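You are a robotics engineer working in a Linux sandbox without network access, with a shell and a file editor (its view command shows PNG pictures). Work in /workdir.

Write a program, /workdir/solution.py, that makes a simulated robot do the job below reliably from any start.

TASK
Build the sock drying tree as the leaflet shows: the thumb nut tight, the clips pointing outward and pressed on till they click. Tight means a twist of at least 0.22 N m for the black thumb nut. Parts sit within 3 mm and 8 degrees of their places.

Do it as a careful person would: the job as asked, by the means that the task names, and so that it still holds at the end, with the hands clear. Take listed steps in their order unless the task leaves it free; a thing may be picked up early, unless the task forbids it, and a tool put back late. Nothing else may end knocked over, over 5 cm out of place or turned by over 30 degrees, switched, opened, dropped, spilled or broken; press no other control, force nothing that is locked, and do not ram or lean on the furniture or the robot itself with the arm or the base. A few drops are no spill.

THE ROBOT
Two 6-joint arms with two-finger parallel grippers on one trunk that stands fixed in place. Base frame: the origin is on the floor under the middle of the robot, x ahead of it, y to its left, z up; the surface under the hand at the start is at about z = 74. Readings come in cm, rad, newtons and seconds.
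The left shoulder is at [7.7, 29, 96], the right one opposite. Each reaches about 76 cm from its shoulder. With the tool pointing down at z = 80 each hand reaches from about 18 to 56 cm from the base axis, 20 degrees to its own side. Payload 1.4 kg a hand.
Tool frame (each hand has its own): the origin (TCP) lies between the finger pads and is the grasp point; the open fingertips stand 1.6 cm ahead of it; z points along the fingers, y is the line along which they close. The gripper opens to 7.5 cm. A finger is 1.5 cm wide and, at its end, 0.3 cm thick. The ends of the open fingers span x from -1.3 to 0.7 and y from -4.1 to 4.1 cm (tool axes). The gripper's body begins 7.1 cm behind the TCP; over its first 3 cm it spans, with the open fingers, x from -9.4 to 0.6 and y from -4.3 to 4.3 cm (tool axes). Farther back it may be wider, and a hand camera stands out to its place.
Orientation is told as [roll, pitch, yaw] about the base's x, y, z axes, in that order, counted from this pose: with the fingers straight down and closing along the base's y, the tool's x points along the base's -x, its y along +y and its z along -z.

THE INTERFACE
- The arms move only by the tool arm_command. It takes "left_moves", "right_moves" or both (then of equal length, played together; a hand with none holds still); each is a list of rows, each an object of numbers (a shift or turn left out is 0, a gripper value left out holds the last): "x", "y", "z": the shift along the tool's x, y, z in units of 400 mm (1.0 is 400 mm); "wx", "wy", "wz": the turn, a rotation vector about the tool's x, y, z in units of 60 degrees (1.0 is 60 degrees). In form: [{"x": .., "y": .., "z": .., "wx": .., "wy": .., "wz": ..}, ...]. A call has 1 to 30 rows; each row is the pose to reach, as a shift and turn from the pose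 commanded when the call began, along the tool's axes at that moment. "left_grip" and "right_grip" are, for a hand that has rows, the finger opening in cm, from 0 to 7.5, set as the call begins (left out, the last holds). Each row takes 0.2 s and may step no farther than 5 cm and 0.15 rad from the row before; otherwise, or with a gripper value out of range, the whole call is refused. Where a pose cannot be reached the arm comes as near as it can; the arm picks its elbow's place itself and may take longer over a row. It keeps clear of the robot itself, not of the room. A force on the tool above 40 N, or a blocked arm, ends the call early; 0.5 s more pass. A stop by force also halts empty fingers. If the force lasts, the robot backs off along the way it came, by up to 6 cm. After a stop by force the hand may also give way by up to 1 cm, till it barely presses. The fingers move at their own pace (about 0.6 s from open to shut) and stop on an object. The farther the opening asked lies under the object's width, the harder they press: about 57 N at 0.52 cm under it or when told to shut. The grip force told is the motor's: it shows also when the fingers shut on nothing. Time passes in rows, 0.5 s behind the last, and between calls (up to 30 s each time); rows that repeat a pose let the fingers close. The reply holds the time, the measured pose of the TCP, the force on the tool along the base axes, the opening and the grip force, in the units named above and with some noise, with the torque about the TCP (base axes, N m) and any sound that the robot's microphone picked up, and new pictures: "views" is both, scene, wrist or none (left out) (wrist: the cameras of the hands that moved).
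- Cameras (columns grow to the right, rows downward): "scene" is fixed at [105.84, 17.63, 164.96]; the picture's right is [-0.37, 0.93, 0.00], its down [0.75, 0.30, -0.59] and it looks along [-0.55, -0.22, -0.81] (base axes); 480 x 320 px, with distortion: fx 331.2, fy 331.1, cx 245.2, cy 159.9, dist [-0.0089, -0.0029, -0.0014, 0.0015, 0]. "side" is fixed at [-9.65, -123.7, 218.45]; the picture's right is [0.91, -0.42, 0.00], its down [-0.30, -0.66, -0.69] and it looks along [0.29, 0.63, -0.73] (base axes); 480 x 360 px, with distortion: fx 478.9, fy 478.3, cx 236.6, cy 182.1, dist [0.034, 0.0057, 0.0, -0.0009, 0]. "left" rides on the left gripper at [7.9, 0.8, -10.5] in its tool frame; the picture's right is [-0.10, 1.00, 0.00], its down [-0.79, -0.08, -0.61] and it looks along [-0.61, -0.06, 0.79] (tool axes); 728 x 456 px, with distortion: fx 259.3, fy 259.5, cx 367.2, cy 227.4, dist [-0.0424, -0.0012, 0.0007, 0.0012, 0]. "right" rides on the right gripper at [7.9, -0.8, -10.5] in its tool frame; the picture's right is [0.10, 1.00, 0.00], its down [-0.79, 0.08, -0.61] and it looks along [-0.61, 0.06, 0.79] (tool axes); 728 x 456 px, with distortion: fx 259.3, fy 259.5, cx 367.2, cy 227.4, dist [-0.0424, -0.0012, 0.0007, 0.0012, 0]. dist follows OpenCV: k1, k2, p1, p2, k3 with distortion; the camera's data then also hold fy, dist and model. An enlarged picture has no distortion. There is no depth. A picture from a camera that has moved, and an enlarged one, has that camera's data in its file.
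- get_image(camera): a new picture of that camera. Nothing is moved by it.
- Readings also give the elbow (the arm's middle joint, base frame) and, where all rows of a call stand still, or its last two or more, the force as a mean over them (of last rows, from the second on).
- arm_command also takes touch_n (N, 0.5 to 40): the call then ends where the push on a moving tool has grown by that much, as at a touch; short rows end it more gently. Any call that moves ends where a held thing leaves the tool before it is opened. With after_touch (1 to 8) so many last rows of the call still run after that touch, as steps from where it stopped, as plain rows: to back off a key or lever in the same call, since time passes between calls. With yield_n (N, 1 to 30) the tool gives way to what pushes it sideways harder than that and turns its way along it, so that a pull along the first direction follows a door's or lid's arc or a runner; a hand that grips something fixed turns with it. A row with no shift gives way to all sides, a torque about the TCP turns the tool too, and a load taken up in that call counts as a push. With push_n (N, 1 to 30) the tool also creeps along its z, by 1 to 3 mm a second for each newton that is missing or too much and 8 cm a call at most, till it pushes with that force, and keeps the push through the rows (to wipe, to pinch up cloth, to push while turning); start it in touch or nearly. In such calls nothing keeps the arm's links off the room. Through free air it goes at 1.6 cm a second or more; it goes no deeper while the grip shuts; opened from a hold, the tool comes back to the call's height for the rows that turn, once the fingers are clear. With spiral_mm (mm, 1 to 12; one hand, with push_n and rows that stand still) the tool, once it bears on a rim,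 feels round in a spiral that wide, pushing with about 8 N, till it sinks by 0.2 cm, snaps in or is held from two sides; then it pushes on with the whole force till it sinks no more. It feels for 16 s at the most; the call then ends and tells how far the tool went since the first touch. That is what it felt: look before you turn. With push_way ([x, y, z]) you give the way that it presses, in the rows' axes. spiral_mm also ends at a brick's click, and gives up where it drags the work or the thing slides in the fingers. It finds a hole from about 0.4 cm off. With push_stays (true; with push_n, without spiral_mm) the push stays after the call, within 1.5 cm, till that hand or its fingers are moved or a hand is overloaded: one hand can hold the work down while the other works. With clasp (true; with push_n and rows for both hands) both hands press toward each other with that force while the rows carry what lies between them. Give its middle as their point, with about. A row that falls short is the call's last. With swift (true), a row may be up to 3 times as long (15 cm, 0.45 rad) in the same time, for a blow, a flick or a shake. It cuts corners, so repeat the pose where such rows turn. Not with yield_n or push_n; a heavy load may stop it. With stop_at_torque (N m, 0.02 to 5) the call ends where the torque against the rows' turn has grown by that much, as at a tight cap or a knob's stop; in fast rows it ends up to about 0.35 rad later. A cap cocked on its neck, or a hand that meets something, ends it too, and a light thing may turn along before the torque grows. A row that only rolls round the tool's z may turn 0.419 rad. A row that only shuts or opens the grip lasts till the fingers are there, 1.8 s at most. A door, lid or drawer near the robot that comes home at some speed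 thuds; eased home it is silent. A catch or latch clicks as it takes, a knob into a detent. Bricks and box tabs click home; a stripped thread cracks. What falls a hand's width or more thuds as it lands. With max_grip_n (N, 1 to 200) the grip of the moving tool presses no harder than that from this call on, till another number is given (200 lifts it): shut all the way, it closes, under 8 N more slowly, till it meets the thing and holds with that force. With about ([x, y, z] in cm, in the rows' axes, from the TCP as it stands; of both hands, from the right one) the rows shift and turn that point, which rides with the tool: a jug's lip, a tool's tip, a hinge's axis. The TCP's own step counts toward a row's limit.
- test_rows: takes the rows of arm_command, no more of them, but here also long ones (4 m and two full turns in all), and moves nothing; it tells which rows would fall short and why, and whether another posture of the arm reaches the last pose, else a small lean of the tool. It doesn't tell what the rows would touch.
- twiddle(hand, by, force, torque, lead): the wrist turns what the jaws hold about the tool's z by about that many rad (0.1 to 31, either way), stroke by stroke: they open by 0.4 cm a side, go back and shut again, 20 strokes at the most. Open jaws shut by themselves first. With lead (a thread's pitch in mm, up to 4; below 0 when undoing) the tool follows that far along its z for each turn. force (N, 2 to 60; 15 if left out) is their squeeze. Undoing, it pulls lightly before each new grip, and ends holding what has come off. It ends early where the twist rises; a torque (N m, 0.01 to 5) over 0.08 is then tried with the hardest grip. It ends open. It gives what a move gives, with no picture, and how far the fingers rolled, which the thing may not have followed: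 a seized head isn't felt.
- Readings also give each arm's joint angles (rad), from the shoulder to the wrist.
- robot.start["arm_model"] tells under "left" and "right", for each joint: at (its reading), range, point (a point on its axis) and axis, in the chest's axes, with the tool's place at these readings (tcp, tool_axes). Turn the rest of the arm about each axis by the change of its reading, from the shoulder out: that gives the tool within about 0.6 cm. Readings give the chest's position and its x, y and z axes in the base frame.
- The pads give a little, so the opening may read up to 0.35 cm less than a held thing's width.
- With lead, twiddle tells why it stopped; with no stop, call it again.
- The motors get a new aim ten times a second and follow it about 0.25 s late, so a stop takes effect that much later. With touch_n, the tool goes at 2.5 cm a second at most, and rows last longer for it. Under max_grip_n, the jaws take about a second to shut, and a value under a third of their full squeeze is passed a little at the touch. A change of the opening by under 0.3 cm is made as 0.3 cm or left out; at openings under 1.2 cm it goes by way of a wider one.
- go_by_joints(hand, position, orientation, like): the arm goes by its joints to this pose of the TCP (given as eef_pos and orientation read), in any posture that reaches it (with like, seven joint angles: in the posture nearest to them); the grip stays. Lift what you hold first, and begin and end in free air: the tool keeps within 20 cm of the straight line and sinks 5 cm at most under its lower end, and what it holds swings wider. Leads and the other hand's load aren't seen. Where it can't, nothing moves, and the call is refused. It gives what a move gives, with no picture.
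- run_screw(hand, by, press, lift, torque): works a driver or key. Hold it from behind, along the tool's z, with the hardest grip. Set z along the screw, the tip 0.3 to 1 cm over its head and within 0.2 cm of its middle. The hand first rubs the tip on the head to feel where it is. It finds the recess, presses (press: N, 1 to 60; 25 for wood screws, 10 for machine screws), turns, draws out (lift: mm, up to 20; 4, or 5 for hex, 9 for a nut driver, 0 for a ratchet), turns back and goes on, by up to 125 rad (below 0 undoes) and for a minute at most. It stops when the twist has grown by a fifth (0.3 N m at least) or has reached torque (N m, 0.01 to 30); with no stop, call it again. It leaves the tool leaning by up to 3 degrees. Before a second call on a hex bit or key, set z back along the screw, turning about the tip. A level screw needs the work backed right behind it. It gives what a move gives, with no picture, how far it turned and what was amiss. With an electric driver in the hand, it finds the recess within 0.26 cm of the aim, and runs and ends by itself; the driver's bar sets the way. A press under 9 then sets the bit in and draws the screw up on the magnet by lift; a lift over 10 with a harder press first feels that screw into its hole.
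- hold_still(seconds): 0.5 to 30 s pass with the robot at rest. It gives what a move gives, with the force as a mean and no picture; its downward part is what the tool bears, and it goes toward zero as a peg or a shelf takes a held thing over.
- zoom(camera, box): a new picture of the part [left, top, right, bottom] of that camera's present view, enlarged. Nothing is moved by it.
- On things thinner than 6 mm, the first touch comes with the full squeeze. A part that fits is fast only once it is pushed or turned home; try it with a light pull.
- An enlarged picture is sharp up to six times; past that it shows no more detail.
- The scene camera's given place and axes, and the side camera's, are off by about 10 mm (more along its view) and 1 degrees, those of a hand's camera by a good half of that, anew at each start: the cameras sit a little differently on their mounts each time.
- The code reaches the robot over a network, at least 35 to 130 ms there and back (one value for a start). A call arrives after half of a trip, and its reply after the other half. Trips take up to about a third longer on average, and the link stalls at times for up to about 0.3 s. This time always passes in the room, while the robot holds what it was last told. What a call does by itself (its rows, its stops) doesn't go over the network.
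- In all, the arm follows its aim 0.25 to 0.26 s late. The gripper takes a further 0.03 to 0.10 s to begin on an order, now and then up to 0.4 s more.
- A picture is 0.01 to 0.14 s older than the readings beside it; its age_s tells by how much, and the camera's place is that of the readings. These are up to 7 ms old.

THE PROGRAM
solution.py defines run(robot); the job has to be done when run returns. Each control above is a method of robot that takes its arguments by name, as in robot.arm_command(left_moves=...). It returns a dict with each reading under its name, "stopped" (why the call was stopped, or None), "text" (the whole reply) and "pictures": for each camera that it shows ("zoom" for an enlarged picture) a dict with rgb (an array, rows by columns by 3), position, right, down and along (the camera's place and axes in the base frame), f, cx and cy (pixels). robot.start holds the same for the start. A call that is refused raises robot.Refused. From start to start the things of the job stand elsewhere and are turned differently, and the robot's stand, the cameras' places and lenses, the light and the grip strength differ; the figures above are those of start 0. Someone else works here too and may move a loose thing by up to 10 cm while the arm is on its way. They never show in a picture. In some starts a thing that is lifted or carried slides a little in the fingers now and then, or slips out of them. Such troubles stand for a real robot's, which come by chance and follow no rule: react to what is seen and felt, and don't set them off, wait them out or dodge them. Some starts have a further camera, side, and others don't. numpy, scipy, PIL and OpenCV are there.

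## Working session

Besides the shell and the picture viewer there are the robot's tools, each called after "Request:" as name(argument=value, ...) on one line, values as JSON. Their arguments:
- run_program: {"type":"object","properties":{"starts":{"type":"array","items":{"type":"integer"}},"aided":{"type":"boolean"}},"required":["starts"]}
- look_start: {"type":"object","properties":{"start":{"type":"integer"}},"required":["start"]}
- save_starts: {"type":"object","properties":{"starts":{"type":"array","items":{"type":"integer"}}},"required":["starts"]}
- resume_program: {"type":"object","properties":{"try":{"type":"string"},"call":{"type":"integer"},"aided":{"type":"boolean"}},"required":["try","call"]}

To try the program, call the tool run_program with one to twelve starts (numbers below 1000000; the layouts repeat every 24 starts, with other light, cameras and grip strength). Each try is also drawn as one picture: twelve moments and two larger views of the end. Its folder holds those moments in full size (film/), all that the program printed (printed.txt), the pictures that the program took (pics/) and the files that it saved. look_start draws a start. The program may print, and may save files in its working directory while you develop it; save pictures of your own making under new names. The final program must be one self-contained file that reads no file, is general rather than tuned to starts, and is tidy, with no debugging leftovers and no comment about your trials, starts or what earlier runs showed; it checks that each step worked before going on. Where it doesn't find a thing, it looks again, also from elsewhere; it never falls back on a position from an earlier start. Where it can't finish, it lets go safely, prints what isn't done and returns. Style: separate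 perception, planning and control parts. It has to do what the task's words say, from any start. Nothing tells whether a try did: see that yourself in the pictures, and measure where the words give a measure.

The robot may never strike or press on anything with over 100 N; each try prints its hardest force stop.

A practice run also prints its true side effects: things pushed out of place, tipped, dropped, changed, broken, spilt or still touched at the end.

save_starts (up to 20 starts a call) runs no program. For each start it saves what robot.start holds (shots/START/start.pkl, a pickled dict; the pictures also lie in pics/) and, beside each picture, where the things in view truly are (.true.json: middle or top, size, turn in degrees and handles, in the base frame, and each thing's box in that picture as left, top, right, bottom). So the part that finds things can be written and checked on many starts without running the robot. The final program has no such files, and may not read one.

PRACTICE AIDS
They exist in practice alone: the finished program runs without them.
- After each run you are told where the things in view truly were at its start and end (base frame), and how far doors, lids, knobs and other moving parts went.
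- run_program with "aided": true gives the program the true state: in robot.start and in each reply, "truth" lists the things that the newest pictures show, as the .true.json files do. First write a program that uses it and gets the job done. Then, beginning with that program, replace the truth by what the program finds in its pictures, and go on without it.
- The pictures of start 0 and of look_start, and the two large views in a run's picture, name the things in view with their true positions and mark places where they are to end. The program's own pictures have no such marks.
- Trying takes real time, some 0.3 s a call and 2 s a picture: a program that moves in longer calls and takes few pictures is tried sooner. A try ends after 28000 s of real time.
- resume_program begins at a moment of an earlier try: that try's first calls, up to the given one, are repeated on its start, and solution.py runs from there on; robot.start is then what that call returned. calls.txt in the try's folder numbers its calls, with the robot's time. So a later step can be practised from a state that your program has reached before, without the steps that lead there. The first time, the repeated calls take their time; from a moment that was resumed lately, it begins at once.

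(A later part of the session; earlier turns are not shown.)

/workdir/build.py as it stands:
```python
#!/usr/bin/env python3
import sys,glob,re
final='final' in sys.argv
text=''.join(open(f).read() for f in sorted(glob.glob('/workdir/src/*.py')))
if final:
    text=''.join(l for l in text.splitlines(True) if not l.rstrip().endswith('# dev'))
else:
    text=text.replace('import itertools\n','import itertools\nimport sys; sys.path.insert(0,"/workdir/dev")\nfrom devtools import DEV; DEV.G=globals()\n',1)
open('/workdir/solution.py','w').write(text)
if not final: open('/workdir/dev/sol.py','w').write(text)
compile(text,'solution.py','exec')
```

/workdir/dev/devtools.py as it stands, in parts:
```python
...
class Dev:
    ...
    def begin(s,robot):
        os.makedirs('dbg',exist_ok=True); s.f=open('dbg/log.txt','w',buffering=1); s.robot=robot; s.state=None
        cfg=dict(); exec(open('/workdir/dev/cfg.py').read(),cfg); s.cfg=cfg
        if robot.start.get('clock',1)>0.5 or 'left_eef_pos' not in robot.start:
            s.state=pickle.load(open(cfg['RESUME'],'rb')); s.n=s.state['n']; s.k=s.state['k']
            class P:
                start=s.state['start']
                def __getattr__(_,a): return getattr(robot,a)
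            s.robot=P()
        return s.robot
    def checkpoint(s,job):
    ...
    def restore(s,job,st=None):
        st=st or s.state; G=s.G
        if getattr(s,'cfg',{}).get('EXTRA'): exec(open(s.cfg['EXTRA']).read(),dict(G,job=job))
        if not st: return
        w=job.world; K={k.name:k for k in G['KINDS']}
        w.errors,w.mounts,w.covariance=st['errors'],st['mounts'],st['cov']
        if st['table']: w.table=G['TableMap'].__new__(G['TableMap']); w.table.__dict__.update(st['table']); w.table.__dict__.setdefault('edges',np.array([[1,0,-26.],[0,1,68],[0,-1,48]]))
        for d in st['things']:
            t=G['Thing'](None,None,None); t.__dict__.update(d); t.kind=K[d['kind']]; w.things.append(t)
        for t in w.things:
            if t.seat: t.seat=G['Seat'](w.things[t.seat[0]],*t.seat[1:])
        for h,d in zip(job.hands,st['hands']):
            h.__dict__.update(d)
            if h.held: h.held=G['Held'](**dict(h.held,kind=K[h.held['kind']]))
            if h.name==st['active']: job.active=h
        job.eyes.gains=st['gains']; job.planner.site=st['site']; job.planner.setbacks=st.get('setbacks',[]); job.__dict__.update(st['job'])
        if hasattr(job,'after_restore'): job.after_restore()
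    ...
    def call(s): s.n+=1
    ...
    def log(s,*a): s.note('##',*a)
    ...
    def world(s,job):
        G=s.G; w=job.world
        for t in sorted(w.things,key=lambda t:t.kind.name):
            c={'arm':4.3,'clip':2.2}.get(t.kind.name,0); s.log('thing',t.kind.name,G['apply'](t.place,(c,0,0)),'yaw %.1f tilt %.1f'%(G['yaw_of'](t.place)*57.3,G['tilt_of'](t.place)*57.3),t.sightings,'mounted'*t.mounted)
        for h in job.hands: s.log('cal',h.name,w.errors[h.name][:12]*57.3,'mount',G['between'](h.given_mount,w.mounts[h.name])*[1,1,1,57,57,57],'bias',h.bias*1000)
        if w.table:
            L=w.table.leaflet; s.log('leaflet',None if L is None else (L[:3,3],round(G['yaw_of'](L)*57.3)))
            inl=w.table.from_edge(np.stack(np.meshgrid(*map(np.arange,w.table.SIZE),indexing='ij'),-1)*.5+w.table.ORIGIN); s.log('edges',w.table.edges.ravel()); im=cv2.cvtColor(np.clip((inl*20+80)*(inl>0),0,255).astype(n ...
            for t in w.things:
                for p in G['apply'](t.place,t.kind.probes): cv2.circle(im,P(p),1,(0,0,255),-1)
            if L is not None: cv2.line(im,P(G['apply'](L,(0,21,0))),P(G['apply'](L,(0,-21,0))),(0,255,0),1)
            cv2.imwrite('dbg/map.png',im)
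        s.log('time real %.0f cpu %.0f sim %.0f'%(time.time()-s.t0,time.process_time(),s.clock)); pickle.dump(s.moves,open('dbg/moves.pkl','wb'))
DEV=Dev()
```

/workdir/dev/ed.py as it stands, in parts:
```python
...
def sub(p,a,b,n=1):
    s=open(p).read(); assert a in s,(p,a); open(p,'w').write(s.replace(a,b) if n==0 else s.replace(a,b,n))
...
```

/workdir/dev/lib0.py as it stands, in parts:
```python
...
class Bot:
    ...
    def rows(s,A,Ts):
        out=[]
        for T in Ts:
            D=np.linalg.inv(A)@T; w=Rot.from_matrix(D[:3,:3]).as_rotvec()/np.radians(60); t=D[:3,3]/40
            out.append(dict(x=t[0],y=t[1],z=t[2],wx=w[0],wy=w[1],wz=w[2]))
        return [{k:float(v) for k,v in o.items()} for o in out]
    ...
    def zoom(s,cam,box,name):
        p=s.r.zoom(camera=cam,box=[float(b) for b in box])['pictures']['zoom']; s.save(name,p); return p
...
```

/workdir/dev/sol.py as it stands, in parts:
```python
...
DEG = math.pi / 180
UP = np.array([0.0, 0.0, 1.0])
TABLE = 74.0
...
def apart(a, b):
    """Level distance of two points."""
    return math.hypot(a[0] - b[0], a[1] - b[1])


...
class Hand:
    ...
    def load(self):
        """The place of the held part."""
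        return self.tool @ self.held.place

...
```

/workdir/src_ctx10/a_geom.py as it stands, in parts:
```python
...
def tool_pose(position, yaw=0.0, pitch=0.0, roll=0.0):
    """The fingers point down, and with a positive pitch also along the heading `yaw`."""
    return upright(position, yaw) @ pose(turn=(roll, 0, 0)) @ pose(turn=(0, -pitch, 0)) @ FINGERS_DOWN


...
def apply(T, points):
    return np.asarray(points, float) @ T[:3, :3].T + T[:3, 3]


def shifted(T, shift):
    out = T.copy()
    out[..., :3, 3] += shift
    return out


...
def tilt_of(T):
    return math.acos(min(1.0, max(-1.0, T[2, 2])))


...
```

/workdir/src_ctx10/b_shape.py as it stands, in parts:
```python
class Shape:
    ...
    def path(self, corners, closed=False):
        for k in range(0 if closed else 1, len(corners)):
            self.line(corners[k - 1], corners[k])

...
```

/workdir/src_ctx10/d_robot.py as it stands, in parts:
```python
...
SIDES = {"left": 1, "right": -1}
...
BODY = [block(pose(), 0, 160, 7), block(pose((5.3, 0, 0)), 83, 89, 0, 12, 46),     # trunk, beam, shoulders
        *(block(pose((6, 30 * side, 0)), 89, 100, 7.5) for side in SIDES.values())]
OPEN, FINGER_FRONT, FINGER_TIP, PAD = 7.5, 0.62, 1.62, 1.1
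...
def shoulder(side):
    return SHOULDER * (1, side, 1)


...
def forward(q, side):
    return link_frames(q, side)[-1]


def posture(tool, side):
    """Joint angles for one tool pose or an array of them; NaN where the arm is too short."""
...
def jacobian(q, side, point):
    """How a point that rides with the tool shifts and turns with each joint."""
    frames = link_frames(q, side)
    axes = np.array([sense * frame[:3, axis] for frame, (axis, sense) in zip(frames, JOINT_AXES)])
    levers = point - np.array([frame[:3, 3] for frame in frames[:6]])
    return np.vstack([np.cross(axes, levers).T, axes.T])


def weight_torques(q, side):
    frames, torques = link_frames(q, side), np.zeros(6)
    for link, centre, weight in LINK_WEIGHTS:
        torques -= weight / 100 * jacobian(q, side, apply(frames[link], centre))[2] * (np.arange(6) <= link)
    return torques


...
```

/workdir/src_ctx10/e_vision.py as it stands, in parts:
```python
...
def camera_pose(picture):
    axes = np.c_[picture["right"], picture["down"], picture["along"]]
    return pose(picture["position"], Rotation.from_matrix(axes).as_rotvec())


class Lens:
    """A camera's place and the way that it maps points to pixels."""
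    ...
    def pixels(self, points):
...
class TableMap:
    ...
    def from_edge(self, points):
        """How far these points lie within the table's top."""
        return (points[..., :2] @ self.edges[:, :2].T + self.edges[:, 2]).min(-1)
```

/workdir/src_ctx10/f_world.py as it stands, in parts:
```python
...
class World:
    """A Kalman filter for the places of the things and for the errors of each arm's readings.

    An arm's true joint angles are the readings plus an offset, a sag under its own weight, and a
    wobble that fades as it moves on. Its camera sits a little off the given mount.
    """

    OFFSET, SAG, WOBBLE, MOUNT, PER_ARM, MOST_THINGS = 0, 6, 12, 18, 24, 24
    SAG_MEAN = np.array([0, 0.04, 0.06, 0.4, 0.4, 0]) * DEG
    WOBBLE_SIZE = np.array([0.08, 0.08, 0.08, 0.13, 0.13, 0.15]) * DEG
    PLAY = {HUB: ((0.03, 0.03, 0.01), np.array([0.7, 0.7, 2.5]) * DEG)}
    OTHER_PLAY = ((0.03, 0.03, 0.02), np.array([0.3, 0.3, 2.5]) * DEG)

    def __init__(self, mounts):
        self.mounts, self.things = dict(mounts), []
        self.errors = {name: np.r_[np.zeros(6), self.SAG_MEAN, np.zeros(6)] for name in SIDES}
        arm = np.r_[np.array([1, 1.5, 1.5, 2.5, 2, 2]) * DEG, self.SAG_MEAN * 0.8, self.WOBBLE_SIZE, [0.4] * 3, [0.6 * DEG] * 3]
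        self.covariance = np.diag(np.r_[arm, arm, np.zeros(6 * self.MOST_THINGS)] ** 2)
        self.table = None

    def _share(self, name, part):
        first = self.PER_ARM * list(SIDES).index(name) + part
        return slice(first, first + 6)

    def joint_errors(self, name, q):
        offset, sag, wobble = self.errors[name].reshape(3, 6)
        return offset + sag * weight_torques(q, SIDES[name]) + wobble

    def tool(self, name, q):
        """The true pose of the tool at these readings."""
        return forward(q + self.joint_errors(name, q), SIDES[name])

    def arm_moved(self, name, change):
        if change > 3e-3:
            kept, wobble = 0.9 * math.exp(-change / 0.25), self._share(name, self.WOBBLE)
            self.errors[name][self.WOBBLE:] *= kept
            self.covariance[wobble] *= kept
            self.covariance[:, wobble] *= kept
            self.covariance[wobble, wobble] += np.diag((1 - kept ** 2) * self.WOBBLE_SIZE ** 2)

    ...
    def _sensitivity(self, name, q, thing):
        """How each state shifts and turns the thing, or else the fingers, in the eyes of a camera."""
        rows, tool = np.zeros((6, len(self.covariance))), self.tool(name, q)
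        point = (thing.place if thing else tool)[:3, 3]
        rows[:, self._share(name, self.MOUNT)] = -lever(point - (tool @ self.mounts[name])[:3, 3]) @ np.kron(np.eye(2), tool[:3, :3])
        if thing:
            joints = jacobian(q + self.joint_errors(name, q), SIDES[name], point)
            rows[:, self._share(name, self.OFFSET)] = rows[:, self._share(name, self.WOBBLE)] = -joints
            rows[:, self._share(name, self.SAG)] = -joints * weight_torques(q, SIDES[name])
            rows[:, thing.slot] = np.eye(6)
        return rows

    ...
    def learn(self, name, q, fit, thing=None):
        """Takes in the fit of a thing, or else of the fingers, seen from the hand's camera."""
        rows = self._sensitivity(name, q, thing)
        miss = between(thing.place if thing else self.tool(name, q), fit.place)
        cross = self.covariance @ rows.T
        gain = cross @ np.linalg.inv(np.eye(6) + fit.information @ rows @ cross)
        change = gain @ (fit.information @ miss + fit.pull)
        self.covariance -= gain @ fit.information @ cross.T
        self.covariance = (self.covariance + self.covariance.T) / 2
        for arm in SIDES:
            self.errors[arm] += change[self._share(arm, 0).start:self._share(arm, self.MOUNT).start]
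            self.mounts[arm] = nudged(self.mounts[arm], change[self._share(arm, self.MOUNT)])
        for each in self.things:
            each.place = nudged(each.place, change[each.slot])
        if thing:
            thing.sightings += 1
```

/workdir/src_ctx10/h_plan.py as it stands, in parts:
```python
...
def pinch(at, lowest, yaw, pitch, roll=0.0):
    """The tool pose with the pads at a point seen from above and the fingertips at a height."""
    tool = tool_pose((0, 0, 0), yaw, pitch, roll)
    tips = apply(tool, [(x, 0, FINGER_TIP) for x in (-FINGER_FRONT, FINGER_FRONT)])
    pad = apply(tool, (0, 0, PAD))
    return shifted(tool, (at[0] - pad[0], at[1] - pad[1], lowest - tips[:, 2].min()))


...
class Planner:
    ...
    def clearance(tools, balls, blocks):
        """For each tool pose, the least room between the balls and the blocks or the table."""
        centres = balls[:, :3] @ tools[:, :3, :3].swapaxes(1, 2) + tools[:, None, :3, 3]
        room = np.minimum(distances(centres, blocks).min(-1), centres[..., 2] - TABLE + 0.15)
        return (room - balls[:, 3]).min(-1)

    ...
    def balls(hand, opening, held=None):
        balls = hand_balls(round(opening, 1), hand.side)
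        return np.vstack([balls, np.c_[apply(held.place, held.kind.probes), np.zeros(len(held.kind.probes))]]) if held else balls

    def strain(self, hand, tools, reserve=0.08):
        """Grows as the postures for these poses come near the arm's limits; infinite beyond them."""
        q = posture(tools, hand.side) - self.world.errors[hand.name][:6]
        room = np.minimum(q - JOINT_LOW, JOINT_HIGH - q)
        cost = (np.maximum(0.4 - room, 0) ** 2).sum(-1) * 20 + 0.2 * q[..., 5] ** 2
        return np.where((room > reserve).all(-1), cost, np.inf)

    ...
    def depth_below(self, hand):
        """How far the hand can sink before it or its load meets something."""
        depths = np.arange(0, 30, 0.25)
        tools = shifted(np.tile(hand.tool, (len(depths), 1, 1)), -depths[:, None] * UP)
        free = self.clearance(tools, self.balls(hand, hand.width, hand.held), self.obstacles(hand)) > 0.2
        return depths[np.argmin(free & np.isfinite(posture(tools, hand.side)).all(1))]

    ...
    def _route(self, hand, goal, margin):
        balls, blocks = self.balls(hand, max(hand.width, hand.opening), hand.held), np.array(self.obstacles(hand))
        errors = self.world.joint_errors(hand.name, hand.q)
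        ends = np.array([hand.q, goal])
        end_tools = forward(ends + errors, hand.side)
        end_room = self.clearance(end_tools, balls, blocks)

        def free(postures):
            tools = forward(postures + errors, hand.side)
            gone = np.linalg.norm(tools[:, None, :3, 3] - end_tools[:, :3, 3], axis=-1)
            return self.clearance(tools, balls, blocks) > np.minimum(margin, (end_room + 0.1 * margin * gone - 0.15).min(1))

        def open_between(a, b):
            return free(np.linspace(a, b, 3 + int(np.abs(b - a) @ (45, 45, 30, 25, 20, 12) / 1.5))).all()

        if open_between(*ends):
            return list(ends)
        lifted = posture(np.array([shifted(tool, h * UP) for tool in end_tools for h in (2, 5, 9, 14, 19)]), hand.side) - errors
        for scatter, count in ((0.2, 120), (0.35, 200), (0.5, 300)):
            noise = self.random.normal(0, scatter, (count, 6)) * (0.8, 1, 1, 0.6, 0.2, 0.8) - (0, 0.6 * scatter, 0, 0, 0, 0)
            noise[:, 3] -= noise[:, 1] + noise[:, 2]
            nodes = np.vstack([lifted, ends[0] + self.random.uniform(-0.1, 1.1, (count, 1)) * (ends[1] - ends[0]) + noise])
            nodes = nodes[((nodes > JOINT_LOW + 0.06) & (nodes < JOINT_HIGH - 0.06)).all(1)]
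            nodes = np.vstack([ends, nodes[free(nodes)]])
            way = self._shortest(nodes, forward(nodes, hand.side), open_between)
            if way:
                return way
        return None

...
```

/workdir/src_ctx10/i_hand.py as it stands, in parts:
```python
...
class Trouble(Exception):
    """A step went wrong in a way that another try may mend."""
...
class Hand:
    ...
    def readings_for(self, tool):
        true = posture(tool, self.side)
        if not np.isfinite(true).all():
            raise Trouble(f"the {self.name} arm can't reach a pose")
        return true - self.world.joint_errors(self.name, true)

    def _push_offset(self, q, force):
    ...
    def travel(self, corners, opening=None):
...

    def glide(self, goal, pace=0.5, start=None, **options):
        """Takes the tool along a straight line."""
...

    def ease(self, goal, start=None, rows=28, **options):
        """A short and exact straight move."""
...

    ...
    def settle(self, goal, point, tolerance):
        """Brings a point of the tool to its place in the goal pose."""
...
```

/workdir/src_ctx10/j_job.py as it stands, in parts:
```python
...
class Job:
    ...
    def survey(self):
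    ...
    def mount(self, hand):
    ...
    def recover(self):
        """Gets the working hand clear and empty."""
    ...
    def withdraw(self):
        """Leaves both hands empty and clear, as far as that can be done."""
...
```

```bash
cd /workdir && cat dev/ed.py && cat > /tmp/e1.py <<'EOF'
import sys; sys.path.insert(0,'/workdir/dev')
from ed import sub
f='src/f_world.py'
sub(f,'''    wobble that fades as it moves on. Its camera sits a little off the given mount.
    """

    OFFSET, SAG, WOBBLE, MOUNT, PER_ARM, MOST_THINGS = 0, 6, 12, 18, 24, 24
''','''    wobble that fades as it moves on. Its foot and its camera sit a little off their given places.
    """

    OFFSET, SAG, WOBBLE, FOOT, MOUNT = slice(0, 6), slice(6, 12), slice(12, 18), slice(18, 21), slice(21, 27)
    PER_ARM, MOST_THINGS = MOUNT.stop, 24
    OFFSET_SIZE = np.array([0.7, 1.5, 1.3, 3, 1.8, 2.5]) * DEG
''')
sub(f,'''        self.errors = {name: np.r_[np.zeros(6), self.SAG_MEAN, np.zeros(6)] for name in SIDES}
        arm = np.r_[np.array([1, 1.5, 1.5, 2.5, 2, 2]) * DEG, self.SAG_MEAN * 0.8, self.WOBBLE_SIZE, [0.4] * 3, [0.6 * DEG] * 3]
        self.covariance = np.diag(np.r_[arm, arm, np.zeros(6 * self.MOST_THINGS)] ** 2)
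        self.table = None

    def _share(self, name, part):
        first = self.PER_ARM * list(SIDES).index(name) + part
        return slice(first, first + 6)

    def joint_errors(self, name, q):
        offset, sag, wobble = self.errors[name].reshape(3, 6)
        return offset + sag * weight_torques(q, SIDES[name]) + wobble

    def tool(self, name, q):
        """The true pose of the tool at these readings."""
        return forward(q + self.joint_errors(name, q), SIDES[name])
''','''        self.errors = {name: np.r_[np.zeros(6), self.SAG_MEAN, np.zeros(9)] for name in SIDES}
        arm = np.r_[self.OFFSET_SIZE, self.SAG_MEAN * 0.8, self.WOBBLE_SIZE, [0.35] * 3, [0.4] * 3, [0.6 * DEG] * 3]
        self.covariance = np.diag(np.r_[arm, arm, np.zeros(6 * self.MOST_THINGS)] ** 2)
        self.table = None
        for name in SIDES:
            self._balance(name)

    def _balance(self, name):
        """Ties the foot's error to those of the joints: together they turn the tool by degrees but shift it by millimetres."""
        side, mix = SIDES[name], np.eye(len(self.covariance))
        usual = tool_pose(shoulder(side) + (35, 0, -8))
        q = posture(usual, side)
        shifts = jacobian(q, side, usual[:3, 3])[:3]
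        mix[self._share(name, self.FOOT), self._share(name, self.OFFSET)] = -shifts
        mix[self._share(name, self.FOOT), self._share(name, self.SAG)] = -shifts * weight_torques(q, side)
        self.covariance = mix @ self.covariance @ mix.T
        self.errors[name][self.FOOT] = -shifts @ self.joint_errors(name, q)

    def _share(self, name, part):
        first = self.PER_ARM * list(SIDES).index(name)
        return slice(first + part.start, first + part.stop)

    def joint_errors(self, name, q):
        errors = self.errors[name]
        return errors[self.OFFSET] + errors[self.SAG] * weight_torques(q, SIDES[name]) + errors[self.WOBBLE]

    def tool(self, name, q, joint_errors=None):
        """The true pose of the tool at these readings. For an array of them the joints' errors have to be given."""
        joint_errors = self.joint_errors(name, q) if joint_errors is None else joint_errors
        return shifted(forward(q + joint_errors, SIDES[name]), self.errors[name][self.FOOT])

    def readings(self, name, tool, exact=True):
        """The readings at a true pose of the tool, or roughly those at an array of poses; NaN where the arm is too short."""
        true = posture(shifted(tool, -self.errors[name][self.FOOT]), SIDES[name])
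        return true - (self.joint_errors(name, true) if exact else self.errors[name][self.OFFSET])
''')
sub(f,"self.errors[name][self.WOBBLE:] *= kept","self.errors[name][self.WOBBLE] *= kept")
sub(f,"joints = jacobian(q + self.joint_errors(name, q), SIDES[name], point)","joints = jacobian(q + self.joint_errors(name, q), SIDES[name], point - self.errors[name][self.FOOT])")
sub(f,"change[self._share(arm, 0).start:self._share(arm, self.MOUNT).start]","change[self._share(arm, slice(0, self.MOUNT.start))]")
f='src/i_hand.py'
sub(f,'''        true = posture(tool, self.side)
        if not np.isfinite(true).all():
            raise Trouble(f"the {self.name} arm can't reach a pose")
        return true - self.world.joint_errors(self.name, true)
''','''        q = self.world.readings(self.name, tool)
        if not np.isfinite(q).all():
            raise Trouble(f"the {self.name} arm can't reach a pose")
        return q
''')
f='src/h_plan.py'
sub(f,"q = posture(tools, hand.side) - self.world.errors[hand.name][:6]","q = self.world.readings(hand.name, tools, exact=False)")
sub(f,"np.isfinite(posture(tools, hand.side)).all(1))]","np.isfinite(self.world.readings(hand.name, tools, exact=False)).all(1))]")
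sub(f,'''        errors = self.world.joint_errors(hand.name, hand.q)
        ends = np.array([hand.q, goal])
        end_tools = forward(ends + errors, hand.side)
''','''        tools_at = partial(self.world.tool, hand.name, joint_errors=self.world.joint_errors(hand.name, hand.q))
        ends = np.array([hand.q, goal])
        end_tools = tools_at(ends)
''')
sub(f,"tools = forward(postures + errors, hand.side)","tools = tools_at(postures)")
sub(f,"lifted = posture(np.array([shifted(tool, h * UP) for tool in end_tools for h in (2, 5, 9, 14, 19)]), hand.side) - errors",
"lifted = self.world.readings(hand.name, np.array([shifted(tool, h * UP) for tool in end_tools for h in (2, 5, 9, 14, 19)]), False)")
f='dev/devtools.py'
sub(f,"""        if st['table']: w.table=""","""        if len(w.errors['left'])==18:
            w.errors={n:np.r_[e,0,0,0] for n,e in w.errors.items()}; ix=[18]*3+[42]*3; w.covariance=np.insert(np.insert(w.covariance,ix,0,0),ix,0,1)
        if st['table']: w.table=""")
sub(f,"w.errors[h.name][:12]*57.3,'mount'","w.errors[h.name][:12]*57.3,'foot',w.errors[h.name][18:],'mount'")
EOF
python3 /tmp/e1.py && ./build.py && grep -n "forward(\|posture(" src/[e-j]*.py
```

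```text
import os; os.chdir('/workdir')
def sub(p,a,b,n=1):
    s=open(p).read(); assert a in s,(p,a); open(p,'w').write(s.replace(a,b) if n==0 else s.replace(a,b,n))
def cut(p,a,b,new):
    s=open(p).read(); i=s.index(a); j=s.index(b,i+1) if b else len(s); open(p,'w').write(s[:i]+new+s[j:])
src/f_world.py:80:        q = posture(usual, side)
src/f_world.py:98:        return shifted(forward(q + joint_errors, SIDES[name]), self.errors[name][self.FOOT])
src/f_world.py:102:        true = posture(shifted(tool, -self.errors[name][self.FOOT]), SIDES[name])
src/h_plan.py:387:            way = self._shortest(nodes, forward(nodes, hand.side), open_between)
src/i_hand.py:33:        self.held, self.q, self.heard = None, posture(self.read_tool(robot.start, name), self.side), ""
src/i_hand.py:53:        q = posture(reading, self.side)
src/i_hand.py:81:            step = between(forward(last, self.side), forward(aim, self.side))
src/i_hand.py:88:            steps = inverse(forward(self.aim, self.side)) @ forward(chunk, self.side)
src/i_hand.py:109:        return jacobian(q, self.side, forward(q, self.side)[:3, 3])[:3].T @ force / 100 / STIFFNESS
src/i_hand.py:127:            step = between(forward(a, self.side), forward(b, self.side))
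src/i_hand.py:171:        tool = forward(self.q, self.side)
```

```bash
cd /workdir && cat > /tmp/e2.py <<'EOF'
import sys; sys.path.insert(0,'/workdir/dev')
from ed import sub
f='src/f_world.py'
sub(f,"""            rows[:, thing.slot] = np.eye(6)
""","""            rows[:, self._share(name, self.FOOT)] = -np.eye(6, 3)
            rows[:, thing.slot] = np.eye(6)
""")
EOF
python3 /tmp/e2.py && ./build.py && cat > dev/scen3.py <<'EOF'
import pickle
from devtools import DEV
W=job.world; P=job.planner
def build():
    job.survey(); DEV.checkpoint(job)
    h=job.hands[0]
    for pitch in (0,-30,-35,-40,-45,-50,45,50,55,60,65,70):
        T=np.array([shifted(pinch((x,y),TABLE,math.atan2(y-30,x-6),pitch*DEG),0*UP) for x in np.arange(34,76,1.) for y in (36,)])
        c=np.maximum(P.strain(h,T,0.02),P.strain(h,shifted(T,6*UP),0.0))+1e3*(W.table.from_edge(T[:,:3,3])<2)
        if c.min()>500: DEV.log('PITCH',pitch,'no reach'); continue
        t=T[c.argmin()]; top=3.0+max(0,pitch-50)*.25+max(0,-pitch-35)*.2
        try:
            job.travel(h,shifted(t,top*UP),3.0); h.settle(shifted(t,top*UP),(0,0,PAD),.1)
            if pitch in(0,55,-40):
                for cam in ('scene','side'):
                    p=h.robot.start['pictures'].get(cam)
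                    if p:
                        u=Lens(p,camera_pose(p)).pixels(apply(h.tool,[(0,0,-8)]))[0]; r=45 if cam=='side' else 55
                        try: DEV.call(); h.robot.zoom(camera=cam,box=[max(0,u[0]-r),max(0,u[1]-r*.7),u[0]+r,min(u[1]+r*.7,319)])
                        except h.robot.Refused as e: print(e)
            for z in np.arange(top-.5,-1.1,-.5):
                h.ease(shifted(t,z*UP),rows=12,learn=0)
                got=h.tool[2,3]-t[2,3]
                if got-z>0.45: break
            DEV.log('PITCH',pitch,'true %.1f'%(180-tilt_of(h.tool)/DEG),'tips at',got,'asked',z,'model room',P.clearance(h.tool[None],P.balls(h,3.0),BODY)[0]-.15,'TCP',h.tool[:3,3],h.force)
            h.glide(shifted(t,(top+1)*UP),learn=0)
        except Trouble as e:
            DEV.log('PITCH',pitch,e); job.troubled=True; job.recover()
    job.withdraw()
job.build=build
EOF
cat > dev/cfg.py <<'EOF'
RESUME='/workdir/dev/resume.pkl'
STOP=None
TROUBLES=12
EXTRA='/workdir/dev/scen3.py'
EOF
```

```text
(no output)
```

Request:
run_program(starts=[5,9])

```text
start 5: the program ran to its end; ended at 456 s after 212 calls; force stops 0; side effects: none; picture: runs/033_start5/film.png
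truly, at the start (base frame, cm): drying tree stand middle [50.0, -17.0, 83.1], turned -90.0 degrees; drip collar middle [56.6, -62.4, 75.5], turned -5.0 degrees; yellow hub middle [39.1, 9.6, 76.1], turned -128.0 degrees; green arm middle [36.3, -24.8, 74.7], turned -101.0 degrees; green arm middle [33.4, -7.3, 74.7], turned -69.0 degrees; green arm middle [65.9, 15.8, 74.7], turned 19.0 degrees; green arm middle [53.3, 3.0, 74.7], turned -102.0 degrees; green arm middle [62.7, -2.1, 74.7], turned 50.0 degrees; green arm middle [63.5, -23.3, 74.7], turned -87.0 degrees; blue clamp collar middle [53.8, 13.9, 75.2], turned -173.0 degrees; orange sock clip middle [43.9, -31.9, 74.6], turned 100.0 degrees; orange sock clip middle [55.8, -32.2, 74.6], turned -157.0 degrees; orange sock clip middle [46.4, -51.1, 74.6], turned -14.0 degrees; orange sock clip middle [66.8, -38.9, 74.6], turned -91.0 degrees; orange sock clip middle [34.5, -40.3, 74.6], turned 101.0 degrees; orange sock clip middle [48.0, -43.2, 74.6], turned 91.0 degrees
truly, at the end (base frame, cm): drying tree stand middle [50.0, -17.0, 83.1], turned -90.0 degrees; drip collar middle [56.6, -62.4, 75.5], turned -5.0 degrees; yellow hub middle [39.1, 9.6, 76.1], turned -128.0 degrees; green arm middle [36.3, -24.8, 74.7], turned -101.0 degrees; green arm middle [33.4, -7.3, 74.7], turned -69.0 degrees; green arm middle [65.9, 15.8, 74.7], turned 19.0 degrees; green arm middle [53.3, 3.0, 74.7], turned -102.0 degrees; green arm middle [62.7, -2.1, 74.7], turned 50.0 degrees; green arm middle [63.5, -23.3, 74.7], turned -87.0 degrees; blue clamp collar middle [53.8, 13.9, 75.2], turned -173.0 degrees; orange sock clip middle [43.9, -31.9, 74.6], turned 100.0 degrees; orange sock clip middle [55.8, -32.2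, 74.6], turned -157.0 degrees; orange sock clip middle [46.4, -51.1, 74.6], turned -14.0 degrees; orange sock clip middle [66.8, -38.9, 74.6], turned -91.0 degrees; orange sock clip middle [34.5, -40.3, 74.6], turned 101.0 degrees; orange sock clip middle [48.0, -43.2, 74.6], turned 91.0 degrees

start 9: the program ran to its end; ended at 358 s after 180 calls; force stops 0; side effects: none; picture: runs/033_start9/film.png
truly, at the start (base frame, cm): drying tree stand middle [42.7, -8.5, 83.1], turned 87.0 degrees; drip collar middle [52.3, -52.4, 75.5], turned 113.0 degrees; yellow hub middle [30.5, 22.3, 76.1], turned 122.0 degrees; green arm middle [24.8, 5.3, 74.7], turned 9.0 degrees; green arm middle [28.6, -7.2, 74.7], turned -58.0 degrees; green arm middle [37.2, 6.5, 74.7], turned 99.0 degrees; green arm middle [41.9, 6.2, 74.7], turned -93.0 degrees; green arm middle [56.0, 6.1, 74.7], turned 170.0 degrees; green arm middle [57.4, 14.4, 74.7], turned -130.0 degrees; blue clamp collar middle [56.1, 26.5, 75.2], turned 67.0 degrees; orange sock clip middle [45.9, -32.7, 74.6], turned 76.0 degrees; orange sock clip middle [33.6, -42.9, 74.6], turned 115.0 degrees; orange sock clip middle [42.4, -21.9, 74.6], turned -100.0 degrees; orange sock clip middle [60.8, -40.8, 74.6], turned -8.0 degrees; orange sock clip middle [21.8, -43.3, 74.6], turned -69.0 degrees; orange sock clip middle [54.5, -22.1, 74.6], turned 137.0 degrees
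truly, at the end (base frame, cm): drying tree stand middle [48.4, -11.5, 83.1], turned 88.0 degrees; drip collar middle [52.3, -52.4, 75.5], turned 113.0 degrees; yellow hub middle [30.5, 22.3, 76.1], turned 122.0 degrees; green arm middle [24.8, 5.3, 74.7], turned 9.0 degrees; green arm middle [28.6, -7.2, 74.7], turned -58.0 degrees; green arm middle [37.2, 6.5, 74.7], turned 99.0 degrees; green arm middle [41.9, 6.2, 74.7], turned -93.0 degrees; green arm middle [56.0, 6.1, 74.7], turned 170.0 degrees; green arm middle [57.4, 14.4, 74.7], turned -130.0 degrees; blue clamp collar middle [56.1, 26.5, 75.2], turned 67.0 degrees; orange sock clip middle [45.9, -32.7, 74.6], turned 76.0 degrees; orange sock clip middle [33.6, -42.9, 74.6], turned 115.0 degrees; orange sock clip middle [42.4, -21.9, 74.6], turned -100.0 degrees; orange sock clip middle [60.8, -40.8, 74.6], turned -8.0 degrees; orange sock clip middle [21.8, -43.3, 74.6], turned -69.0 degrees; orange sock clip middle [54.5, -22.1, 74.6], turned 137.0 degrees
```

```bash
cd /workdir && cat > dev/surv.py <<'EOF'
import sys,pickle,glob,json; sys.path.insert(0,'/workdir/dev')
from sol import *
res={(s%24,n):x for (s,n),x in pickle.load(open('/workdir/dev/gauge2.pkl','rb')).items()}
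np.set_printoptions(precision=1,suppress=True,linewidth=200,floatmode='fixed',sign=' ')
for run in sorted(glob.glob(f'/workdir/runs/{sys.argv[1]}*')):
    lay=int(run.split('start')[1])%24; truth=[t for f in glob.glob(f'/workdir/shots/{lay}/pics/*.true.json') for t in json.load(open(f))['things']]
    ck=pickle.load(open(sorted(glob.glob(run+'/dbg/ck*.pkl'))[1],'rb')); E=[]
    for t in ck['things']:
        if t['kind']=='thumb nut': continue
        m=apply(t['place'],({'arm':4.3,'clip':2.2}.get(t['kind'],0),0,0)); E.append(min(apart(m,u['centre']) for u in truth if t['kind'] in u['name']))
    print(run[14:],len(ck['things']),'err med %.2f max %.2f'%(np.median(E),max(E)),*[ck['errors'][n][:6]/DEG-res[lay,n][:6] for n in SIDES])
EOF
python3 dev/surv.py 033; python3 dev/surv.py 032; grep -h "PITCH\|TROUBLE\|reply" runs/033_start*/dbg/log.txt | cut -c1-190; ls runs/033_start5/pics | grep -v json | tail -8
```

```text
032_start101 17 err med 0.98 max 1.24 [-0.7 -0.7  0.0  0.0  0.3 -1.1] [-1.7 -0.6 -1.6  1.4  0.2 -1.9]
032_start102 17 err med 1.16 max 1.31 [-0.2  1.1 -1.8  0.8 -0.1  0.2] [-0.5  1.0 -2.6  1.0  0.0 -0.5]
032_start103 17 err med 1.04 max 1.25 [ 0.4  0.8 -0.5 -0.1 -0.2  0.2] [ 0.4  1.7 -1.4  0.2  0.1 -0.1]
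032_start105 17 err med 2.50 max 3.67 [-2.2  0.2 -0.5  0.3 -0.0  0.7] [-1.9  1.7 -0.0 -1.0 -0.5  0.9]
032_start106 17 err med 0.51 max 0.64 [ 0.3  0.3 -0.9  0.5 -0.1  0.3] [-0.0  0.3 -1.2  0.6 -0.3 -0.2]
032_start107 17 err med 1.07 max 1.57 [-0.8  1.0 -2.5  1.5  0.2 -0.2] [-0.6  0.6 -1.7  1.0 -0.1  0.1]
032_start108 17 err med 0.63 max 0.73 [ 0.2  0.8 -1.2  0.4 -0.0  0.2] [ 0.2  1.0 -1.4  0.5  0.0  0.1]
032_start116 17 err med 0.34 max 0.55 [-0.1  1.1 -1.8  0.4 -0.2  0.3] [-0.3 -0.2 -0.1  0.0 -0.1 -0.1]
032_start96 17 err med 1.13 max 1.74 [ 1.2  0.4 -1.0  0.5  0.1 -0.0] [ 1.5  0.7 -1.0  0.3  0.1  0.1]
032_start97 17 err med 1.28 max 1.99 [-1.2  1.2 -2.3  1.0 -0.0  0.5] [-1.5 -0.5 -0.3  0.6  0.2 -0.0]
032_start98 17 err med 0.44 max 0.95 [-0.5  0.7 -0.9  0.4  0.0  0.0] [-0.5  1.6 -1.9  0.6  0.1  0.3]
032_start99 17 err med 2.46 max 3.96 [-2.8  2.6 -2.9  1.1  0.0  0.5] [-3.2 -3.7  0.1  4.3  1.3  0.6]
 103 ## PITCH 0 true 0.2 tips at 0.011 asked -0.5 model room 0.004 TCP [34.06 36.22 75.63] [-1.1  0.   3. ]
 114 ## PITCH -30 true 30.0 tips at 0.027 asked -0.5 model room 0.061 TCP [34.6  36.14 75.74] [-0.5 -0.6  2.3]
 125 ## PITCH -35 true 34.6 tips at 0.019 asked -0.5 model room 0.053 TCP [34.74 36.21 75.7 ] [1.6 0.9 1.5]
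 139 ## PITCH -40 true 39.9 tips at 0.269 asked -0.5 model room 0.313 TCP [34.88 36.26 75.91] [1.2 0.1 4. ]
 140 ## PITCH -45 no reach
 140 ## PITCH -50 no reach
 150 ## PITCH 45 true 45.7 tips at 0.005 asked -0.5 model room 0.009 TCP [41.35 35.98 75.59] [-6.5 -2.2  9.8]
 160 ## PITCH 50 true 50.8 tips at 0.022 asked -0.5 model room -0.113 TCP [42.3  36.   75.54] [-6.4 -1.5  8.5]
 176 ## PITCH 55 true 55.4 tips at -0.004 asked -0.75 model room -1.334 TCP [44.22 35.99 75.43] [-3.1 -0.9 18.2]
 189 ## PITCH 60 true 60.0 tips at 1.356 asked 0.5 model room -1.212 TCP [49.04 35.94 76.7 ] [-4.7 -0.5 16.3]
 201 ## PITCH 65 true 65.5 tips at 2.965 asked 2.25 model room -1.029 TCP [55.08 35.84 78.21] [-3.5 -0.4  7.5]
 209 ## PITCH 70 true 70.7 tips at 6.575 asked 6.0 model room 1.214 TCP [60.15 35.88 81.71] [0.4 0.  0.1]
  98 ## PITCH 0 true 0.7 tips at -0.048 asked -0.5 model room -0.056 TCP [47.38 36.03 75.57] [-0.5 -0.4  1.6]
 108 ## PITCH -30 true 29.4 tips at 0.094 asked -0.5 model room 0.125 TCP [34.83 36.2  75.81] [-1.2 -0.4  1.4]
 109 ## PITCH -35 no reach
 109 ## PITCH -40 no reach
 109 ## PITCH -45 no reach
 109 ## PITCH -50 no reach
 119 ## PITCH 45 true 45.8 tips at -0.225 asked -1.0 model room -0.216 TCP [50.57 35.98 75.36] [-3.1  0.1  3.9]
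 130 ## PITCH 50 true 51.0 tips at -0.29 asked -1.0 model room -0.468 TCP [49.38 35.96 75.23] [-5.6 -2.4  5.3]
 144 ## PITCH 55 true 55.8 tips at 1.209 asked 0.75 model room -0.227 TCP [48.4  35.97 76.65] [ 0.9 -0.4  0.5]
 157 ## PITCH 60 true 60.3 tips at 1.119 asked 0.5 model room -1.528 TCP [47.1  35.91 76.47] [-3.   0.7 10.6]
 170 ## PITCH 65 true 65.5 tips at 2.624 asked 1.75 model room -1.393 TCP [51.11 35.99 77.87] [-4.6 -0.8 10.3]
 177 ## PITCH 70 true 70.8 tips at 7.475 asked 7.0 model room 2.108 TCP [56.18 35.86 82.61] [-0.9  0.2  1.5]
102_zoom.png
103_zoom.png
109_zoom.png
110_zoom.png
156_zoom.png
157_zoom.png
200_zoom.png
201_zoom.pngTraceback (most recent call last):
  File "/workdir/dev/surv.py", line 7, in <module>
    ck=pickle.load(open(sorted(glob.glob(run+'/dbg/ck*.pkl'))[1],'rb')); E=[]
                        ~~~~~~~~~~~~~~~~~~~~~~~~~~~~~~~~~~~~~^^^
IndexError: list index out of range
```

```bash
cd /workdir && sed -i "s/ck\*.pkl'))\[1\]/ck*.pkl'))[:2][-1]/" dev/surv.py && python3 dev/surv.py 033; python3 -c "
import cv2,numpy as np
I=[cv2.resize(cv2.imread(f'runs/033_start5/pics/{k}_zoom.png'),(480,340)) for k in (109,156,200,110,157,201)]
cv2.imwrite('v.png',np.vstack([np.hstack(I[:3]),np.hstack(I[3:])]))"
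```

```text
033_start5 17 err med 0.19 max 0.30 [ 0.4  0.6 -1.3  0.5 -0.0  0.5] [ 0.1  0.7 -1.5  0.8  0.5 -0.4]
033_start9 17 err med 0.42 max 6.52 [ 1.1  0.8 -1.6  1.0  0.2  0.3] [ 1.3  1.3  2.2 -2.4 -0.4  0.4]
```

View /workdir/v.png

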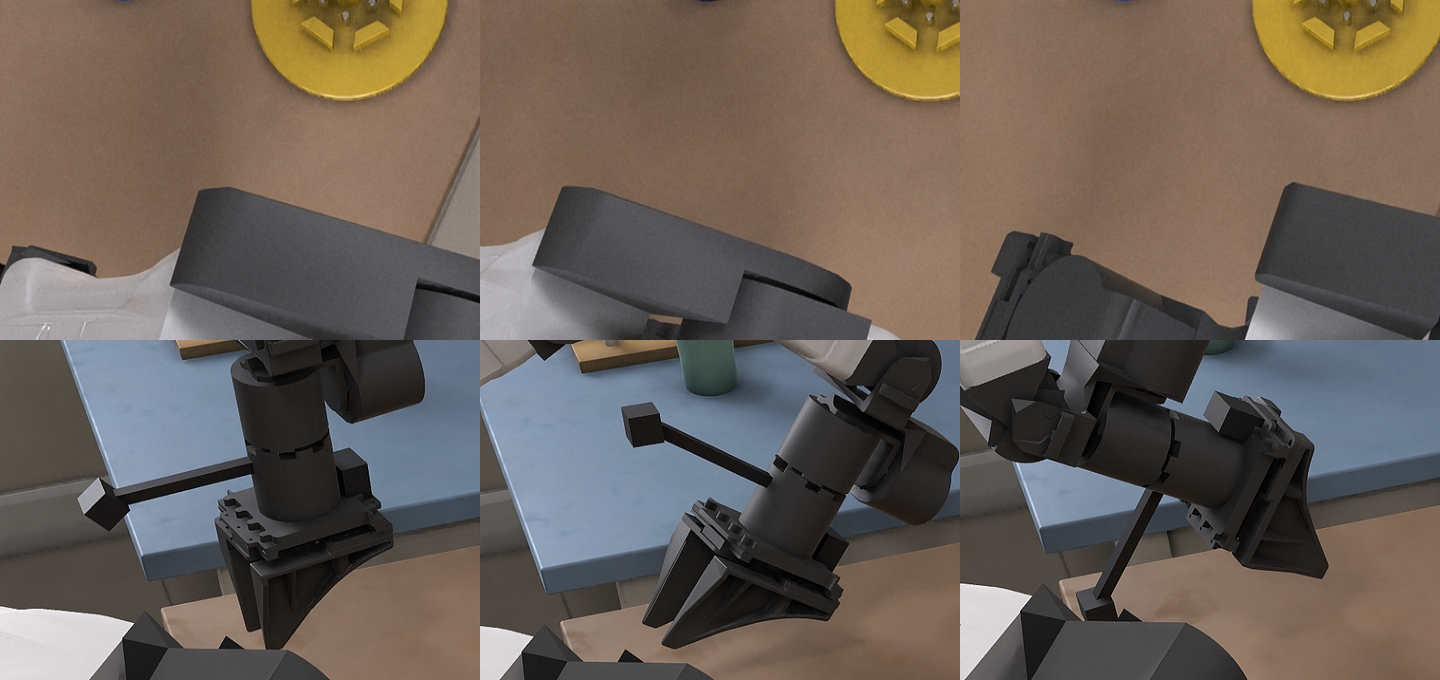

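```bash
cd /workdir && grep "## thing\|## cal" runs/033_start9/dbg/log.txt | cut -c1-200; grep " fit .*stand\|gone\|surplus" runs/033_start9/dbg/log.txt | cut -c1-170;  grep "## thing thumb\|## cal" runs/033_start5/dbg/log.txt | cut -c1-200; grep " fit .*nut\|gone\|surplus" runs/033_start5/dbg/log.txt | cut -c1-170; python3 -c "
import pickle,numpy as np; np.set_printoptions(precision=1,suppress=True,linewidth=200)
r=pickle.load(open('dev/gauge2.pkl','rb'))
for k,x in r.items():
  if k[0]%24 in(9,3,5): print(k,x[:6],x[12:15])"
```

```text
  86 ## thing arm [24.77  4.9  73.99] yaw 10.2 tilt 0.0 3 
  86 ## thing arm [28.81 -7.49 74.03] yaw -57.4 tilt 0.0 2 
  86 ## thing arm [57.29 14.54 74.  ] yaw -129.2 tilt 0.0 3 
  86 ## thing arm [37.21  6.47 74.  ] yaw 99.5 tilt 0.0 1 
  86 ## thing arm [41.83  6.19 74.  ] yaw -92.3 tilt 0.0 1 
  86 ## thing arm [55.95  6.26 74.02] yaw 170.8 tilt 0.1 3 
  86 ## thing clamp collar [55.81 26.7  74.01] yaw -0.0 tilt 0.0 6 
  86 ## thing clip [ 34.36 -43.22  74.  ] yaw 115.6 tilt 0.0 2 
  86 ## thing clip [ 42.82 -22.03  74.  ] yaw -98.6 tilt 0.0 2 
  86 ## thing clip [ 46.5  -32.82  74.  ] yaw 77.4 tilt 0.0 2 
  86 ## thing clip [ 54.93 -22.12  73.99] yaw 137.4 tilt 0.0 2 
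  86 ## thing clip [ 61.5  -40.72  73.99] yaw -7.7 tilt 0.0 2 
  86 ## thing clip [ 22.51 -43.79  74.  ] yaw -68.0 tilt 0.0 2 
  86 ## thing drip collar [ 53.12 -52.31  74.05] yaw -0.1 tilt 0.1 5 
  86 ## thing hub [30.2  22.1  74.01] yaw 2.7 tilt 0.0 3 
  86 ## thing stand [ 48.51 -11.47  73.94] yaw 0.4 tilt 0.0 3 
  86 ## thing thumb nut [ 32.51 -25.36  73.98] yaw 0.2 tilt 0.0 5 
  86 ## cal left [ 1.38 -0.36 -1.54 -1.78 -2.22  1.48  0.    0.05  0.06  0.22  0.46  0.  ] foot [-1.62 -0.4  -0.23] mount [-0.33  0.19 -0.34  0.47 -0.49 -0.41] bias [-0.1   0.89 -2.19 -0.81 -0.45 -0.6
  86 ## cal right [ 1.77 -0.28  2.31  2.85 -1.72 -1.16  0.   -0.02  0.07  1.08  0.29  0.  ] foot [ 2.77 -0.38  0.76] mount [-0.4  -0.32  1.02  0.26  0.27  0.26] bias [ 0.13 -0.62  0.69  0.33  0.43  2.
   9 fit 4 new stand OK seen 56.8 out 0.99 det 0.94 col 1.00 at [47.67 -9.1  70.86] yaw 0.4 tilt 4.4 d [ 40.17 -16.06 -31.36] [3.23 2.95 0.36]
  30 fit 23 stand OK seen 66.6 out 0.98 det 0.94 col 1.00 at [ 48.44 -11.48  74.  ] yaw 0.6 tilt 0.1 d [ 2.43 -1.69  0.01] [-0.12  0.05  0.24]
  61 fit 45 stand OK seen 66.2 out 0.89 det 0.91 col 1.00 at [ 48.32 -11.09  73.92] yaw 0.3 tilt 0.8 d [ 3.75  4.85 -0.72] [ 0.78 -0.06 -0.07]
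  91 ## thing thumb nut [ 75.98 -39.24  73.97] yaw 0.0 tilt 0.0 5 
  91 ## cal left [-0.34 -0.41 -0.11  1.62  1.86  2.34  0.    0.04  0.05  0.47  0.3   0.  ] foot [ 0.64 -0.52 -0.02] mount [ 0.33 -0.52  0.22  0.41 -0.02  0.13] bias [ 2.5   0.86 -2.4   0.98 -1.99  1.8
  91 ## cal right [-0.08 -0.29 -0.91  1.57  0.77  5.79  0.    0.04  0.05  0.3   0.65  0.  ] foot [ 0.48 -0.62 -0.2 ] mount [ 0.44 -0.2   0.01  0.45 -0.22  0.12] bias [ 0.83 -1.85 -0.19  1.22 -2.04  1.
  12 fit 7 new thumb nut BAD seen 13.7 out 0.72 det 0.69 col 0.29 at [25.32 26.88 74.  ] yaw -0.1 tilt 0.0 d [ 8.53 -4.19  0.01] [ 0.01  0.   -0.06]
  30 fit 23 new thumb nut OK seen 18.5 out 0.95 det 0.94 col 1.00 at [ 76.53 -38.79  73.97] yaw 0.0 tilt 0.1 d [ 1.19  1.26 -0.35] [0.03 0.04 0.05]
  59 fit 44 new thumb nut BAD seen 17.8 out 0.37 det 0.30 col 0.08 at [23.06 18.21 74.  ] yaw -0.0 tilt 0.0 d [-0.81  1.87 -0.03] [-0.02  0.01 -0.  ]
  64 fit 48 thumb nut OK seen 18.3 out 0.99 det 0.98 col 1.00 at [ 76.37 -39.01  74.01] yaw 0.2 tilt 0.0 d [-0.57 -1.7   0.14] [-0.   -0.02  0.14]
  69 fit 52 thumb nut OK seen 18.0 out 0.99 det 0.99 col 1.00 at [ 76.15 -38.99  73.75] yaw -0.2 tilt 0.2 d [-2.25 -0.05 -2.48] [ 0.14  0.2  -0.24]
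  80 fit 61 thumb nut OK seen 18.1 out 0.99 det 0.98 col 1.00 at [ 76.32 -38.8   74.04] yaw 0.3 tilt 0.0 d [0.95 2.02 0.48] [-0.03 -0.05  0.23]
  90 fit 69 thumb nut OK seen 17.8 out 1.00 det 1.00 col 1.00 at [ 76.14 -39.37  73.64] yaw -0.1 tilt 0.3 d [ 1.16 -2.58 -3.56] [-0.26  0.21 -0.14]
(99, 'left') [ 0.1 -2.   1.  -4.9 -0.5 -4.9] [-1.4  0.3  0.1]
(99, 'right') [-0.2  2.7  0.3 -2.  -2.8  0.6] [-0.8  0.2  2.3]
(101, 'left') [-0.7 -1.   1.2  1.2  1.9  1.8] [ 1.2  0.  -0. ]
(101, 'right') [-0.2 -1.   0.6  0.7  0.3  6.2] [ 0.6 -0.1 -0. ]
(105, 'left') [ 0.3 -1.1  0.1 -2.8 -2.4  1.2] [-0.9  0.4  0.1]
(105, 'right') [ 0.5 -1.6  0.2  5.3 -1.3 -1.6] [ 2.5  0.2 -0.2]
```

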